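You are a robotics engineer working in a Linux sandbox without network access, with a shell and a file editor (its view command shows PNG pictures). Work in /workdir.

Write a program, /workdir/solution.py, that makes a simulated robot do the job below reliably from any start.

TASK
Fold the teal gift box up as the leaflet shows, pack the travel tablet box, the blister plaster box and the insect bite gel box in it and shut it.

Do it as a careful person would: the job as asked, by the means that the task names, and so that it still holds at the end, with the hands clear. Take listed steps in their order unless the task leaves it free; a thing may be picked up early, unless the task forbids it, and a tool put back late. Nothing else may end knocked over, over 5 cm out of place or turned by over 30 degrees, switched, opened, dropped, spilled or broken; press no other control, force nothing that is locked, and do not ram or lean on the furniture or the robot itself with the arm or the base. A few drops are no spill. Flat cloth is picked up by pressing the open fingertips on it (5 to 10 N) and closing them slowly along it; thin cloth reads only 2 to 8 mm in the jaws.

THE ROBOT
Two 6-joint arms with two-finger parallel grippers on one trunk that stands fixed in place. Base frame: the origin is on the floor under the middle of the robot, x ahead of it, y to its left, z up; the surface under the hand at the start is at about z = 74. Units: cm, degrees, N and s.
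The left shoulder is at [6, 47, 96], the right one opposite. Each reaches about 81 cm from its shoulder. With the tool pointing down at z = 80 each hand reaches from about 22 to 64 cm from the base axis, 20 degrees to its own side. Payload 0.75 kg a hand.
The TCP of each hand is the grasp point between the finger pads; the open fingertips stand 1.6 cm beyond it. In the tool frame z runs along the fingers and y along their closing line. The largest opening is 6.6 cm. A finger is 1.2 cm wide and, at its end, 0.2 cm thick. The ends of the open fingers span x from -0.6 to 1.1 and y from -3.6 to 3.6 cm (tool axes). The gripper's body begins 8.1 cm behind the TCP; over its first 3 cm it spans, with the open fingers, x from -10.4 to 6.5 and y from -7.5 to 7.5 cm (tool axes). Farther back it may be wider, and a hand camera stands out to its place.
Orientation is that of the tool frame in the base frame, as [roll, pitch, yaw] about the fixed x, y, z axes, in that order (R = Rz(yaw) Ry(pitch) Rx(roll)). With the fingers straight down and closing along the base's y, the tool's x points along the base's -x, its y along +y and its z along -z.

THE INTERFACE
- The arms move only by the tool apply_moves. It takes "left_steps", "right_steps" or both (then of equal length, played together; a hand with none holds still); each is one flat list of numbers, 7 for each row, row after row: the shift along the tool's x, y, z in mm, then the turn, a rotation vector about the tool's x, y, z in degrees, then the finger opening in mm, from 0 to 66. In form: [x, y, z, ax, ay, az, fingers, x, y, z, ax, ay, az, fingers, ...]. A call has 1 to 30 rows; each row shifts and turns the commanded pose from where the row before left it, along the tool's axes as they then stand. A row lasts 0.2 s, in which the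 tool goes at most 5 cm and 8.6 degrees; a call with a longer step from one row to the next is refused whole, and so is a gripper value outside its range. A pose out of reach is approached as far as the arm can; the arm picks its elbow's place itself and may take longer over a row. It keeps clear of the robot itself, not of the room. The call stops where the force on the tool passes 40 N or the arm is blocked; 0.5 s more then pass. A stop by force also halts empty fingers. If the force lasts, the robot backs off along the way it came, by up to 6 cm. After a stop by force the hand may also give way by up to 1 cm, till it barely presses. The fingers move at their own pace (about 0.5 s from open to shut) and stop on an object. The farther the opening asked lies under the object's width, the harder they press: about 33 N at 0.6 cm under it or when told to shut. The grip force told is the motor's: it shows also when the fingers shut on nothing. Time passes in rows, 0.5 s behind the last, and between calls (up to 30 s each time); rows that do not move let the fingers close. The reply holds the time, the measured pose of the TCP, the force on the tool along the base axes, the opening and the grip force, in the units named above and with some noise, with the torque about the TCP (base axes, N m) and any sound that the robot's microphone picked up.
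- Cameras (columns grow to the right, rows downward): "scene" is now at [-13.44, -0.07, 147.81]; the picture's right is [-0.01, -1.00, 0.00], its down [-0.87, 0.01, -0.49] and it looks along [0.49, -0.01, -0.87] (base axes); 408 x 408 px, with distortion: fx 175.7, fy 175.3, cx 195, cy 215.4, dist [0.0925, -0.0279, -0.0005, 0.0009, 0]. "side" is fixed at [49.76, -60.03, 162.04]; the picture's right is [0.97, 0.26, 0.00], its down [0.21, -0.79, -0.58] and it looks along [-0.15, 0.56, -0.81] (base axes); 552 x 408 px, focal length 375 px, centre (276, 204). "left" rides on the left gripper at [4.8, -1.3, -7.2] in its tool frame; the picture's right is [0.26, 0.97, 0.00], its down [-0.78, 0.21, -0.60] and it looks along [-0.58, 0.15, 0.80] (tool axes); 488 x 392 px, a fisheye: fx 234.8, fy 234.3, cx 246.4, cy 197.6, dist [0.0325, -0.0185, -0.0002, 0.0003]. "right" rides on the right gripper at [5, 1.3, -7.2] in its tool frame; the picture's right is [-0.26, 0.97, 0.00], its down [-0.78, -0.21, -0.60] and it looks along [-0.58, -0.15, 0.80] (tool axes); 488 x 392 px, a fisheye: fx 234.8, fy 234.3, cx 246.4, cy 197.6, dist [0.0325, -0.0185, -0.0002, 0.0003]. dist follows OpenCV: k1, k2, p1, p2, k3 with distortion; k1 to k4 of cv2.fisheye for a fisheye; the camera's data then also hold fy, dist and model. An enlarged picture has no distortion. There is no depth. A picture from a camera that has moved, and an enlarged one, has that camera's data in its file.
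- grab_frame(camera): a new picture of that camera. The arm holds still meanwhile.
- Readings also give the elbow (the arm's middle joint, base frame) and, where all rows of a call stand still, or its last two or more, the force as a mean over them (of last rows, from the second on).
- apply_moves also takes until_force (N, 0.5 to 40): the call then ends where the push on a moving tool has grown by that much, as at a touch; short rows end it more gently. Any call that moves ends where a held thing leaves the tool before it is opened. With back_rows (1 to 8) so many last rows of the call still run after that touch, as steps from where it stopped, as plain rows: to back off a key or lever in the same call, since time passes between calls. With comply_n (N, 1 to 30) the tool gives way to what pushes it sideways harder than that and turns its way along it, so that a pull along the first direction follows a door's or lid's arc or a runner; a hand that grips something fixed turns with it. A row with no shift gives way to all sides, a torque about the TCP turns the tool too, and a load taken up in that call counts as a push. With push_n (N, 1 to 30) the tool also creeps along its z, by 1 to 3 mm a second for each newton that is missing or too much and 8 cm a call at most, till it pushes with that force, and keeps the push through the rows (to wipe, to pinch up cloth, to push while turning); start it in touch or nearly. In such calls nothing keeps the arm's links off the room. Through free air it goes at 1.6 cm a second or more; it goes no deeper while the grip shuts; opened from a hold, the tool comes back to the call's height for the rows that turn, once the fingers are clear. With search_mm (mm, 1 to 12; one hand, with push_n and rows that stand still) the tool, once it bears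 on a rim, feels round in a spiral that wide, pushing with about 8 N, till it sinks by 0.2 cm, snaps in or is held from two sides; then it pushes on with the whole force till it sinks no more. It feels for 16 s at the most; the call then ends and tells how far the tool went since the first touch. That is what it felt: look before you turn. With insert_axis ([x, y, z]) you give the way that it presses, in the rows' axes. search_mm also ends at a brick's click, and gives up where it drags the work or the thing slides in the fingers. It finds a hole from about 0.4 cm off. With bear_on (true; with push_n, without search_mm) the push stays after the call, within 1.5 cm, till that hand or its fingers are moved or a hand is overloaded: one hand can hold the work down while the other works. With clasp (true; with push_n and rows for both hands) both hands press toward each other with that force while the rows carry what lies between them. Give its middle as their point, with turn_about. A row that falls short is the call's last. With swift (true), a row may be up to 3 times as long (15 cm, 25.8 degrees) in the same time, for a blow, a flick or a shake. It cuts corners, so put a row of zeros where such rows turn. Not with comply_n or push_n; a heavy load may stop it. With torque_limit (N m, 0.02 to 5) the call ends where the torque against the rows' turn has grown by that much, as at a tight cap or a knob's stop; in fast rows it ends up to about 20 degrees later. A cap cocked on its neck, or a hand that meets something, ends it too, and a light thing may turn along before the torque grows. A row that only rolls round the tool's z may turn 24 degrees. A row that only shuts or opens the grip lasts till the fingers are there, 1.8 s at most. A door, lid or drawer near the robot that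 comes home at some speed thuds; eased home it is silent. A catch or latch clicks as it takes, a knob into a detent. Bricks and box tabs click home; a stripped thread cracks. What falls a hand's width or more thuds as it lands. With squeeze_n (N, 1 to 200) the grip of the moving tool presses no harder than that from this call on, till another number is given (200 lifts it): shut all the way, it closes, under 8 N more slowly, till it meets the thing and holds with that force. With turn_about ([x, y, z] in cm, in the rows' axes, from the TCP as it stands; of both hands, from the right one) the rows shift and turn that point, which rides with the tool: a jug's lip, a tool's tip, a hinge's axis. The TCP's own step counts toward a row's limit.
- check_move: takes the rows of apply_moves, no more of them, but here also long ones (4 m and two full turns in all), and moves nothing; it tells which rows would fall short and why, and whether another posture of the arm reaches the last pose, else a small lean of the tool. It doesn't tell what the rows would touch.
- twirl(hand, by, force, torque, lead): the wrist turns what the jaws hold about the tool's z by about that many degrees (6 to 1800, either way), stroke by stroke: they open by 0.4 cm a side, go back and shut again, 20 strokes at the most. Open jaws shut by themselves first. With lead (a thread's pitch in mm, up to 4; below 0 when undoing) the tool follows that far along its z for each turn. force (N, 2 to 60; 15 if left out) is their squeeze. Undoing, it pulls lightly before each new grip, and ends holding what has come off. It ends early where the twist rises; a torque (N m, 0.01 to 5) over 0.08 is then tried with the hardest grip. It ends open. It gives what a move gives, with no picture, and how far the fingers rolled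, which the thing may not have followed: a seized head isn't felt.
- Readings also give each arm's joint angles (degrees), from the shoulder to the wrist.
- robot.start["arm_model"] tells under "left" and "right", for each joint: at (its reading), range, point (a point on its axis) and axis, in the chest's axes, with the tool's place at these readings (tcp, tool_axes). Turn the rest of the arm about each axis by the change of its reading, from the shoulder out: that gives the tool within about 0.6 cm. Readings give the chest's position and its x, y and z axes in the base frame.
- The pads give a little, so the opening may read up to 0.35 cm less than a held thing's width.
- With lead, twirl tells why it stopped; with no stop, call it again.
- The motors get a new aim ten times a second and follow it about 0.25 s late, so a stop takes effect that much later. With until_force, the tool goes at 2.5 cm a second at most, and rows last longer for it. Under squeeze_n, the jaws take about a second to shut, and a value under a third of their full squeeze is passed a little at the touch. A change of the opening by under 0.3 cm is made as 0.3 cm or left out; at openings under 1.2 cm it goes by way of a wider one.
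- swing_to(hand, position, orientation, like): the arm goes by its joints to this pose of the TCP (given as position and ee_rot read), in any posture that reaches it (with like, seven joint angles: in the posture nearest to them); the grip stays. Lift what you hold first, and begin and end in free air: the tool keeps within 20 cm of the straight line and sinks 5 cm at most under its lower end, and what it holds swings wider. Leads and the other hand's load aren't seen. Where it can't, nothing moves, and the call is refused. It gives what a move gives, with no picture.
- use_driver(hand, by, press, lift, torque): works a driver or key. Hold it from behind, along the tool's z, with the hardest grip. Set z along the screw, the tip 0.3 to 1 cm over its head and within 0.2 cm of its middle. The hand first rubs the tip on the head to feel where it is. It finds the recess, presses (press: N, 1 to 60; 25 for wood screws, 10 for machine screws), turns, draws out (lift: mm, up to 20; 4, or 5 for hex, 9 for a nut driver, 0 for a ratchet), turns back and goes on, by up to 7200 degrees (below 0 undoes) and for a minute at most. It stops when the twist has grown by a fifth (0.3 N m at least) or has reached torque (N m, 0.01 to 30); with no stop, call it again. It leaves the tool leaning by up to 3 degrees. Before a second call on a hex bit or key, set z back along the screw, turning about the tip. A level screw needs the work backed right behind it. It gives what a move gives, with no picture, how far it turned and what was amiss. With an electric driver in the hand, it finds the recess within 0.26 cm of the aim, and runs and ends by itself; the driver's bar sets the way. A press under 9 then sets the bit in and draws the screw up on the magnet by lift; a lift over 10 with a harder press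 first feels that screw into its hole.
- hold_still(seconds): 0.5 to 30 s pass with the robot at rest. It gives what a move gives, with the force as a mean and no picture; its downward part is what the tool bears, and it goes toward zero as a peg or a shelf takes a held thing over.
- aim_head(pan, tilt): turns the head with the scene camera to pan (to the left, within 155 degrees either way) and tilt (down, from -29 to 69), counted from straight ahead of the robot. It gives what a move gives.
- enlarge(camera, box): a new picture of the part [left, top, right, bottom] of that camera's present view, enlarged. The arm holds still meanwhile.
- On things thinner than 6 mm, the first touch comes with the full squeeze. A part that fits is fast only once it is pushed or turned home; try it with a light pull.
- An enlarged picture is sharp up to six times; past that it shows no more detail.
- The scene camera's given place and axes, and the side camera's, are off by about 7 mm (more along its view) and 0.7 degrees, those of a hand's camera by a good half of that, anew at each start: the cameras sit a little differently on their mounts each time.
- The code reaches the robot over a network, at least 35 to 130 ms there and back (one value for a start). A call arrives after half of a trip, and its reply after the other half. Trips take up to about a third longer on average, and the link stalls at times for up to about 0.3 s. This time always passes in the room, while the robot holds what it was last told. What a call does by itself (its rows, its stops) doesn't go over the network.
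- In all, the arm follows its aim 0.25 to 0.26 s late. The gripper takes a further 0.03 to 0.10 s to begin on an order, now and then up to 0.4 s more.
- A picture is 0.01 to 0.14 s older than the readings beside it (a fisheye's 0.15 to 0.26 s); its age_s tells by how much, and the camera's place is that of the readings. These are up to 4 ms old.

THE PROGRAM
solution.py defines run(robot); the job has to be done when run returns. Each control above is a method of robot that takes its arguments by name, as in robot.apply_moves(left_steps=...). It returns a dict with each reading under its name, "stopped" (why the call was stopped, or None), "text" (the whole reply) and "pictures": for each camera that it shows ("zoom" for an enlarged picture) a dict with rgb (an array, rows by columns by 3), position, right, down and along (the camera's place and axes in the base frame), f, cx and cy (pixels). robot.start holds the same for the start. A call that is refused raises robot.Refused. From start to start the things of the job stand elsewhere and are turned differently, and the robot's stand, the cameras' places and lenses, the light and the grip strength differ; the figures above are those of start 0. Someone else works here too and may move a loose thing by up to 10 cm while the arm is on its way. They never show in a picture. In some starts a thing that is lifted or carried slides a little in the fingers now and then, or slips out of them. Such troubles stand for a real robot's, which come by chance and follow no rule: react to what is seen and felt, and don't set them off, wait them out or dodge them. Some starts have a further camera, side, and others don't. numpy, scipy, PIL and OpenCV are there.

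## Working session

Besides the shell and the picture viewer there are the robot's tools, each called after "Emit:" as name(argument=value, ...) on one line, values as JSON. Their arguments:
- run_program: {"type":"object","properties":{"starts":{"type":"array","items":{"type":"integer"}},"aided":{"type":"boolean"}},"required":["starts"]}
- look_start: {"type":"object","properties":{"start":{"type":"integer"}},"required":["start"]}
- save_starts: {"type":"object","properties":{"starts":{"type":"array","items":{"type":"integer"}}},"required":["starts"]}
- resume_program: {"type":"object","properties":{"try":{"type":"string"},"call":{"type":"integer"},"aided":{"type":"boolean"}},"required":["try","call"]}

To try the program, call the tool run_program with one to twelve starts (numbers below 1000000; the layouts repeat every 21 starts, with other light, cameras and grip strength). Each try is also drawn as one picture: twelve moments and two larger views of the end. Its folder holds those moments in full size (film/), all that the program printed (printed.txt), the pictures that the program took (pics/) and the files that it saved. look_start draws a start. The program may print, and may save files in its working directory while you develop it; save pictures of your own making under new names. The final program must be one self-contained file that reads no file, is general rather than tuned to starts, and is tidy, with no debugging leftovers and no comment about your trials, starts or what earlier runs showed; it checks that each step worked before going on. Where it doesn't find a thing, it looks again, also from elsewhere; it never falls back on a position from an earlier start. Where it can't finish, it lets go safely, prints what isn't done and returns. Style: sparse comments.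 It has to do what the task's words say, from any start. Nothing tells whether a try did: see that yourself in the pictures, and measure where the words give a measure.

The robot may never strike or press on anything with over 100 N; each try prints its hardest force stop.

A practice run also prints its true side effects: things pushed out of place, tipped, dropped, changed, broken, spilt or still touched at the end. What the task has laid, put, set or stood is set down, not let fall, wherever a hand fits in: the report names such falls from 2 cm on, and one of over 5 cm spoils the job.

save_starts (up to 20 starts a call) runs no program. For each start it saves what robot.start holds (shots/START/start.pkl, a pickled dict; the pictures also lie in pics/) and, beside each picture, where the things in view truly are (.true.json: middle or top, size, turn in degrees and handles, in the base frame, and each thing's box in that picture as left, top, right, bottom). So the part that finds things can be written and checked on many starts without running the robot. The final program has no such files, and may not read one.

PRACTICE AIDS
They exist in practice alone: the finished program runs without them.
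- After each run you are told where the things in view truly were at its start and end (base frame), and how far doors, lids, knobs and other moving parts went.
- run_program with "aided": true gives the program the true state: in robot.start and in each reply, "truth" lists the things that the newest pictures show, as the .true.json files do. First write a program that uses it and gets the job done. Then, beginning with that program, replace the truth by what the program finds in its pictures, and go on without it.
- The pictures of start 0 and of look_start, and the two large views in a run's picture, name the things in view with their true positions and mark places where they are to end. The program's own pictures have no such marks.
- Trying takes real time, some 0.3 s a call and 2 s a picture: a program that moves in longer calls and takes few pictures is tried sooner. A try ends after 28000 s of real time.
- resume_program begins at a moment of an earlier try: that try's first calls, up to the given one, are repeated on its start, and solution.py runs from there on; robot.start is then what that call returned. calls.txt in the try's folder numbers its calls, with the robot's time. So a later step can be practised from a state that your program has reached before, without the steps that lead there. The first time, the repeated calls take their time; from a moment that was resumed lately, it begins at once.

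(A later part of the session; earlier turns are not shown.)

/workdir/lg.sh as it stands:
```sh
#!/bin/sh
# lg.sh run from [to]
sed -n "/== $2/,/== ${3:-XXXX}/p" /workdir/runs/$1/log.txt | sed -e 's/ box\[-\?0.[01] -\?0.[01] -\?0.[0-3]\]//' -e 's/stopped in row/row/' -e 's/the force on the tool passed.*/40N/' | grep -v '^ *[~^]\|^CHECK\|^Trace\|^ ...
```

```bash
cd /workdir; for s in 2103 2105; do tail -48 runs/082_start$s/calls.txt | awk '{printf "%s:%s:%s ", $1,$2,substr($4,1,5)}'; echo; ls runs/082_start$s/pics | grep png | tail -14 | tr '\n' ' '; echo; done; head -c 600 runs/082_start2103/calls.txt; cat dev/mont.py; ls runs/082_start2103
```

```text
510:1024.2:apply 511:1028.4:apply 512:1028.5:enlar 513:1030.6:apply 514:1031.5:apply 515:1032.5:apply 516:1033.4:apply 517:1035.5:apply 518:1036.8:apply 519:1039.8:apply 520:1042.2:apply 521:1047.3:apply 522:1049.9:apply 523:1052.2:apply 524:1053.4:apply 525:1058.4:apply 526:1060.3:apply 527:1063.9:apply 528:1067.2:apply 529:1070.0:apply 530:1072.2:apply 531:1073.3:apply 532:1074.9:apply 533:1080.3:apply 534:1083.6:apply 535:1085.2:apply 536:1087.0:apply 537:1091.5:apply 538:1091.6:enlar 539:1092.8:grab_ 540:1093.1:enlar 541:1094.2:grab_ 542:1094.5:enlar 543:1096.9:apply 544:1099.0:apply 545:1099.1:grab_ 546:1099.4:enlar 547:1102.0:apply 548:1104.1:apply 549:1104.2:grab_ 550:1104.5:enlar 551:1106.9:apply 552:1109.1:apply 553:1109.1:grab_ 554:1110.9:apply 555:1112.5:apply 556:1113.9:apply 557:1116.0:apply 
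557_zoom.png 558_zoom.png 561_left.png 566_zoom.png 593_zoom.png 594_scene.png 595_zoom.png 596_scene.png 597_zoom.png 600_scene.png 601_zoom.png 604_scene.png 605_zoom.png 608_scene.png 
496:1048.2:apply 497:1052.5:apply 498:1052.6:enlar 499:1054.8:apply 500:1055.8:apply 501:1056.9:apply 502:1058.0:apply 503:1060.2:apply 504:1061.7:apply 505:1064.9:apply 506:1067.4:apply 507:1072.7:apply 508:1075.3:apply 509:1077.8:apply 510:1079.0:apply 511:1084.1:apply 512:1086.2:apply 513:1089.9:apply 514:1093.5:apply 515:1096.4:apply 516:1098.5:apply 517:1099.8:apply 518:1101.5:apply 519:1107.0:apply 520:1110.2:apply 521:1111.9:apply 522:1113.8:apply 523:1118.5:apply 524:1118.6:enlar 525:1119.9:grab_ 526:1120.3:enlar 527:1121.6:grab_ 528:1122.1:enlar 529:1124.8:apply 530:1127.0:apply 531:1127.2:grab_ 532:1127.5:enlar 533:1130.2:apply 534:1132.4:apply 535:1132.6:grab_ 536:1133.0:enlar 537:1135.7:apply 538:1137.9:apply 539:1138.0:grab_ 540:1139.9:apply 541:1141.6:apply 542:1143.0:apply 543:1145.3:apply 
544_zoom.png 545_zoom.png 548_left.png 553_zoom.png 580_zoom.png 581_scene.png 582_zoom.png 583_scene.png 584_zoom.png 587_scene.png 588_zoom.png 591_scene.png 592_zoom.png 595_scene.png 
1 1.5 s swing_to
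2 3.0 s swing_to
3 3.1 s grab_frame
4 3.4 s enlarge
5 7.3 s apply_moves
6 7.4 s grab_frame
7 10.8 s apply_moves
8 10.8 s grab_frame
9 14.3 s apply_moves
10 14.3 s grab_frame
11 17.8 s apply_moves
12 17.8 s grab_frame
13 21.2 s apply_moves
14 21.2 s grab_frame
15 24.7 s apply_moves
16 24.7 s grab_frame
17 26.1 s apply_moves
18 30.7 s apply_moves
19 30.7 s enlarge
20 35.2 s apply_moves
21 35.3 s grab_frame
22 38.7 s apply_moves
23 38.8 s grab_frame
24 42.2 s apply_moves
25 42.2 s grab_frame
26 45.7 s apply_moves
27 45.7 s grab_frame
28 50.1 s apply_moves
29 50.2 s grab_frame
30 import sys,cv2,numpy as np,glob
d=sys.argv[1]; ims=[]
for k in sys.argv[2:]:
    f=sorted(glob.glob(f'/workdir/runs/{d}/{k}*.png'))[0]; im=cv2.resize(cv2.imread(f),(400,340)); cv2.putText(im,f.split('/')[-1],(4,16),0,0.5,(0,0,255),2); ims.append(im)
n=3 if len(ims) in (3,5,6,9) else 2 if len(ims)<3 else 4
ims+=[ims[0]*0]*(-len(ims)%n)
cv2.imwrite('/workdir/v/a.png',np.vstack([np.hstack(ims[i:i+n]) for i in range(0,len(ims),n)]))
calls.txt
film
film.png
pics
printed.txt
solution.py
```

```bash
cd /workdir; python3 - <<'E'
import cv2,numpy as np
ims=[]
for r,ks in (('2103',['566_zoom','593_zoom','595_zoom']),('2105',['553_zoom','580_zoom','582_zoom'])):
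    for k in ks:
        im=cv2.resize(cv2.imread(f'runs/082_start{r}/pics/{k}.png'),(408,408)); cv2.putText(im,r+' '+k,(4,16),0,0.5,(0,0,255),2); ims.append(im)
cv2.imwrite('v/a.png',np.vstack([np.hstack(ims[:3]),np.hstack(ims[3:])]))
E
for s in 2100 2108; do tail -48 runs/082_start$s/calls.txt | awk '{printf "%s:%s:%s ", $1,$2,substr($4,1,5)}'; echo; done; for r in runs/07[89]_* runs/081_*; do echo -n "$(basename $r) "; ./lg.sh $(basename $r) shut | grep -E '^(up|lowered)' | cut -c1-110 | tr '\n' '|'; echo; done
```

```text
513:1036.6:enlar 514:1037.0:enlar 515:1037.1:enlar 516:1038.8:apply 517:1043.7:apply 518:1043.8:grab_ 519:1045.2:apply 520:1050.1:apply 521:1051.6:apply 522:1055.8:apply 523:1055.9:enlar 524:1058.1:apply 525:1059.2:apply 526:1060.2:apply 527:1061.2:apply 528:1063.3:apply 529:1064.7:apply 530:1067.7:apply 531:1070.2:apply 532:1075.4:apply 533:1078.1:apply 534:1080.5:apply 535:1081.7:apply 536:1086.8:apply 537:1088.8:apply 538:1092.5:apply 539:1095.9:apply 540:1099.3:apply 541:1101.9:apply 542:1102.9:apply 543:1104.5:apply 544:1110.0:apply 545:1113.5:apply 546:1115.1:apply 547:1116.9:apply 548:1121.6:apply 549:1121.7:enlar 550:1123.7:apply 551:1128.2:apply 552:1128.3:enlar 553:1130.4:apply 554:1131.4:apply 555:1132.4:apply 556:1134.5:apply 557:1136.3:apply 558:1138.3:apply 559:1142.8:apply 560:1142.9:enlar 
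498:999.3:enlar 499:999.4:enlar 500:1001.1:apply 501:1005.9:apply 502:1005.9:grab_ 503:1007.3:apply 504:1012.1:apply 505:1013.5:apply 506:1017.7:apply 507:1017.8:enlar 508:1020.0:apply 509:1021.0:apply 510:1021.9:apply 511:1022.9:apply 512:1024.9:apply 513:1026.3:apply 514:1029.3:apply 515:1031.6:apply 516:1036.8:apply 517:1039.4:apply 518:1041.8:apply 519:1043.0:apply 520:1048.0:apply 521:1049.9:apply 522:1053.5:apply 523:1056.9:apply 524:1059.7:apply 525:1061.7:apply 526:1062.7:apply 527:1064.4:apply 528:1069.9:apply 529:1073.2:apply 530:1074.8:apply 531:1076.6:apply 532:1081.3:apply 533:1081.4:enlar 534:1083.3:apply 535:1087.8:apply 536:1087.8:enlar 537:1089.7:apply 538:1090.7:apply 539:1091.6:apply 540:1092.6:apply 541:1094.6:apply 542:1096.4:apply 543:1098.3:apply 544:1102.7:apply 545:1102.8:enlar 
078_start1004 up       LID=8 F=[-12  10   0] e=[ 0.03 -0.24  0.03]|lowered  BW=91 LID=60 rbe=90 (-4.13,7.30)(-0.13,3.84) w=5.15 g=0 F=[-7  8  6]|
078_start1020 up       LID=8 F=[-13 -11  -1] e=[-0.16 -0.07  0.33]|lowered  BW=91 LID=55 rbe=91 (-3.82,7.47)(0.21,4.01) w=5.17 g=0 F=[-10 -12   6]|
078_start1024 
078_start1029 
078_start1034 up       LID=8 F=[-11  -9   0] e=[ 0.08 -0.27  0.33]|lowered  BW=91 LID=57 (-4.00,7.53)(0.00,4.06) w=5.15 g=0 F=[-10 -11   6]|
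078_start1044 up       LID=17 F=[-12 -11  -1] e=[ 0.06 -0.12  0.03]|lowered  BW=91 LID=56 rbe=90 (-3.55,7.27)(0.46,3.86) w=5.12 g=0 F=[-11 -13   7]|
078_start1049 up       LID=8 F=[-11 -10  -1] e=[ 0.1  -0.03 -0.19]|lowered  BW=90 LID=58 rbe=90 (-3.46,7.13)(0.58,3.70) w=5.16 g=0 F=[-10 -10   6]|
078_start1054 up       LID=8 F=[-13 -11  -1] e=[-0.11 -0.07  0.13]|lowered  BW=90 LID=57 lbe=90 rbe=90 (-3.75,7.36)(0.29,3.91) w=5.18 g=0 F=[-7 -9  6]|
078_start19 up       FW=90 LID=8 F=[-12 -10  -1] e=[-0.15  0.   -0.05]|lowered  BW=91 LID=55 rbe=91 (-3.69,7.35)(0.33,3.93) w=5.14 g=0 F=[-6 -8  5]|
078_start24 up       LID=8 F=[-14 -11   0] e=[-0.06 -0.05 -0.06]|lowered  BW=91 LID=55 rbe=90 (-3.55,7.40)(0.48,3.98) w=5.15 g=0 F=[-11 -11   7]|
078_start25 up       LID=8 F=[-13 -12  -1] e=[-0.38 -0.   -0.1 ]|lowered  BW=91 LID=58 rbe=90 (-3.58,7.12)(0.47,3.70) w=5.16 g=0 F=[-12 -13   7]|
078_start30 up       LID=8 F=[-11 -11   0] e=[0.05 0.02 0.08]|lowered  BW=91 LID=57 (-3.73,7.38)(0.26,3.96) w=5.11 g=0 F=[ -9 -10   6]|
079_start1000 up       LID=19 F=[-11 -10   0] e=[-0.07  0.04 -0.25]|lowered  BW=90 LID=59 rbe=90 (-3.64,7.18)(0.40,3.77) w=5.14 g=0 F=[-11 -11   8]|
079_start1005 up       LID=8 F=[-11 -10  -1] e=[-0.07 -0.11  0.14]|lowered  BW=90 LID=58 lbe=90 rbe=90 (-3.75,7.35)(0.27,3.92) w=5.14 g=0 F=[-11 -11   6]|
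079_start1009 up       LID=8 F=[-11 -10   0] e=[-0.11 -0.26  0.33]|lowered  BW=90 LID=58 (-3.96,7.46)(0.10,3.99) w=5.2 g=0 F=[-10 -11   6]|
079_start1010 up       LID=8 F=[-10 -10  -1] e=[-0.15 -0.05  0.16]|lowered  BW=91 LID=54 lbe=90 (-3.69,7.41)(0.31,4.01) w=5.11 g=0 F=[ -9 -11   5]|
079_start1015 up       LID=8 F=[-11 -12   0] e=[-0.05 -0.01  0.1 ]|lowered  BW=90 LID=56 rbe=90 (-3.61,7.36)(0.39,3.95) w=5.12 g=0 F=[-12 -13   7]|
079_start1016 up       LID=8 F=[-13 -11  -1] e=[ 0.06 -0.23  0.17]|lowered  BW=90 LID=58 lbe=90 rbe=90 (-4.07,7.51)(-0.11,4.06) w=5.11 g=0 F=[ -8 -10   7]|
079_start1017 up       LID=8 F=[-12 -10   0] e=[-0.19 -0.09  0.08]|lowered  BW=91 LID=56 lbe=90 (-3.55,7.37)(0.47,3.95) w=5.14 g=0 F=[-11 -11   6]|
079_start1024 up       LID=8 F=[-13 -11   0] e=[-0.14 -0.16  0.17]|lowered  BW=90 LID=57 rbe=90 (-3.77,7.37)(0.29,3.91) w=5.19 g=0 F=[-10 -12   6]|
079_start1029 up       LID=8 F=[-12 -11   0] e=[-0.08 -0.23  0.03]|lowered  BW=90 LID=55 rbe=90 (-3.75,7.47)(0.29,4.00) w=5.19 g=0 F=[-11 -12   6]|
079_start1035 up       LID=8 F=[-10 -11   1] e=[ 0.02 -0.4   0.36]|lowered  BW=91 LID=57 lbe=90 (-3.88,7.44)(0.09,4.03) w=5.1 g=0 F=[ -9 -11   6]|
079_start1039 up       LID=8 F=[-11  10   0] e=[ 0.   -0.16  0.24]|lowered  BW=90 LID=58 lbe=90 rbe=90 (-3.92,7.41)(0.08,3.97) w=5.13 g=0 F=[-9 10  6]|
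079_start1040 up       LID=8 F=[-12 -11  -1] e=[ 0.21 -0.09  0.2 ]|lowered  BW=90 LID=56 lbe=90 (-3.99,7.54)(-0.03,4.11) w=5.1 g=0 F=[-6 -9  6]|
081_start1005 up       LID=8 F=[-12  -9  -1] e=[ 0.15 -0.16  0.15]|lowered  BW=91 LID=58 lbe=90 (-3.81,7.40)(0.23,3.94) w=5.18 g=0 F=[-11 -10   6]|
081_start1015 up       LID=8 F=[-13 -12  -2] e=[-0.15 -0.06  0.14]|lowered  BW=91 LID=55 lbe=90 rbe=90 (-3.50,7.32)(0.53,3.90) w=5.14 g=0 F=[-12 -11   7]|
081_start1029 up       LID=8 F=[-12 -11  -1] e=[ 0.2  -0.16  0.1 ]|lowered  BW=91 LID=61 lbe=90 rbe=90 (-3.88,7.05)(0.12,3.63) w=5.12 g=0 F=[-10 -12   7]|
081_start1031 up       FW=90 LID=9 F=[ -9 -10   0] e=[-0.14 -0.09 -0.12]|lowered  BW=91 LID=58 lbe=92 (-3.70,7.16)(0.37,3.72) w=5.19 g=0 F=[-10 -12   6]|
081_start1035 up       LID=8 F=[ -9 -10   1] e=[ 0.08 -0.25  0.47]|lowered  BW=90 LID=56 lbe=90 (-3.98,7.59)(0.00,4.11) w=5.15 g=0 F=[-10 -13   7]|
081_start1038 up       LID=8 box[-0.0 0.0 1.0] F=[-12 -11   0] e=[ 0.01 -0.18  0.07]|lowered  BW=91 LID=56 lbe=90 box[-0.0 -0.0 1.2] (-3.80,7.44)(0.22,4.01) w=5.15 g=0 F=[ -9 -12   7]|
081_start1040 up       LID=8 F=[-5 -4  3] e=[ 0.29 -0.33  0.32]|lowered  BW=91 LID=56 lbe=90 (-3.71,7.34)(0.31,3.93) w=5.13 g=0 F=[-11 -12   7]|
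081_start1041 up       LID=8 F=[-11 -12   0] e=[ 0.14 -0.04  0.16]|lowered  BW=91 LID=57 rbe=92 (-3.72,7.40)(0.28,3.99) w=5.12 g=0 F=[-10 -12   7]|
081_start1046 up       LID=8 F=[-10   9   0] e=[ 0.41 -0.19 -0.1 ]|lowered  BW=91 LID=61 lbe=90 rbe=90 (-3.82,7.01)(0.19,3.60) w=5.12 g=0 F=[-8 11  6]|
081_start16 up       LID=7 F=[-13 -11   0] e=[-0.03 -0.15  0.32]|lowered  BW=90 LID=55 rbe=90 (-3.77,7.57)(0.27,4.10) w=5.19 g=0 F=[-8 -8  6]|
081_start23 up       LID=8 F=[-11 -10   0] e=[-0.13 -0.11  0.05]|lowered  BW=91 LID=57 rbe=90 (-3.73,7.29)(0.32,3.83) w=5.19 g=0 F=[ -9 -11   7]|
081_start25 up       LID=8 F=[-13 -11  -2] e=[ 0.17 -0.09  0.17]|lowered  BW=91 LID=55 rbe=90 (-3.71,7.38)(0.32,3.91) w=5.18 g=0 F=[-10 -12   6]|
```

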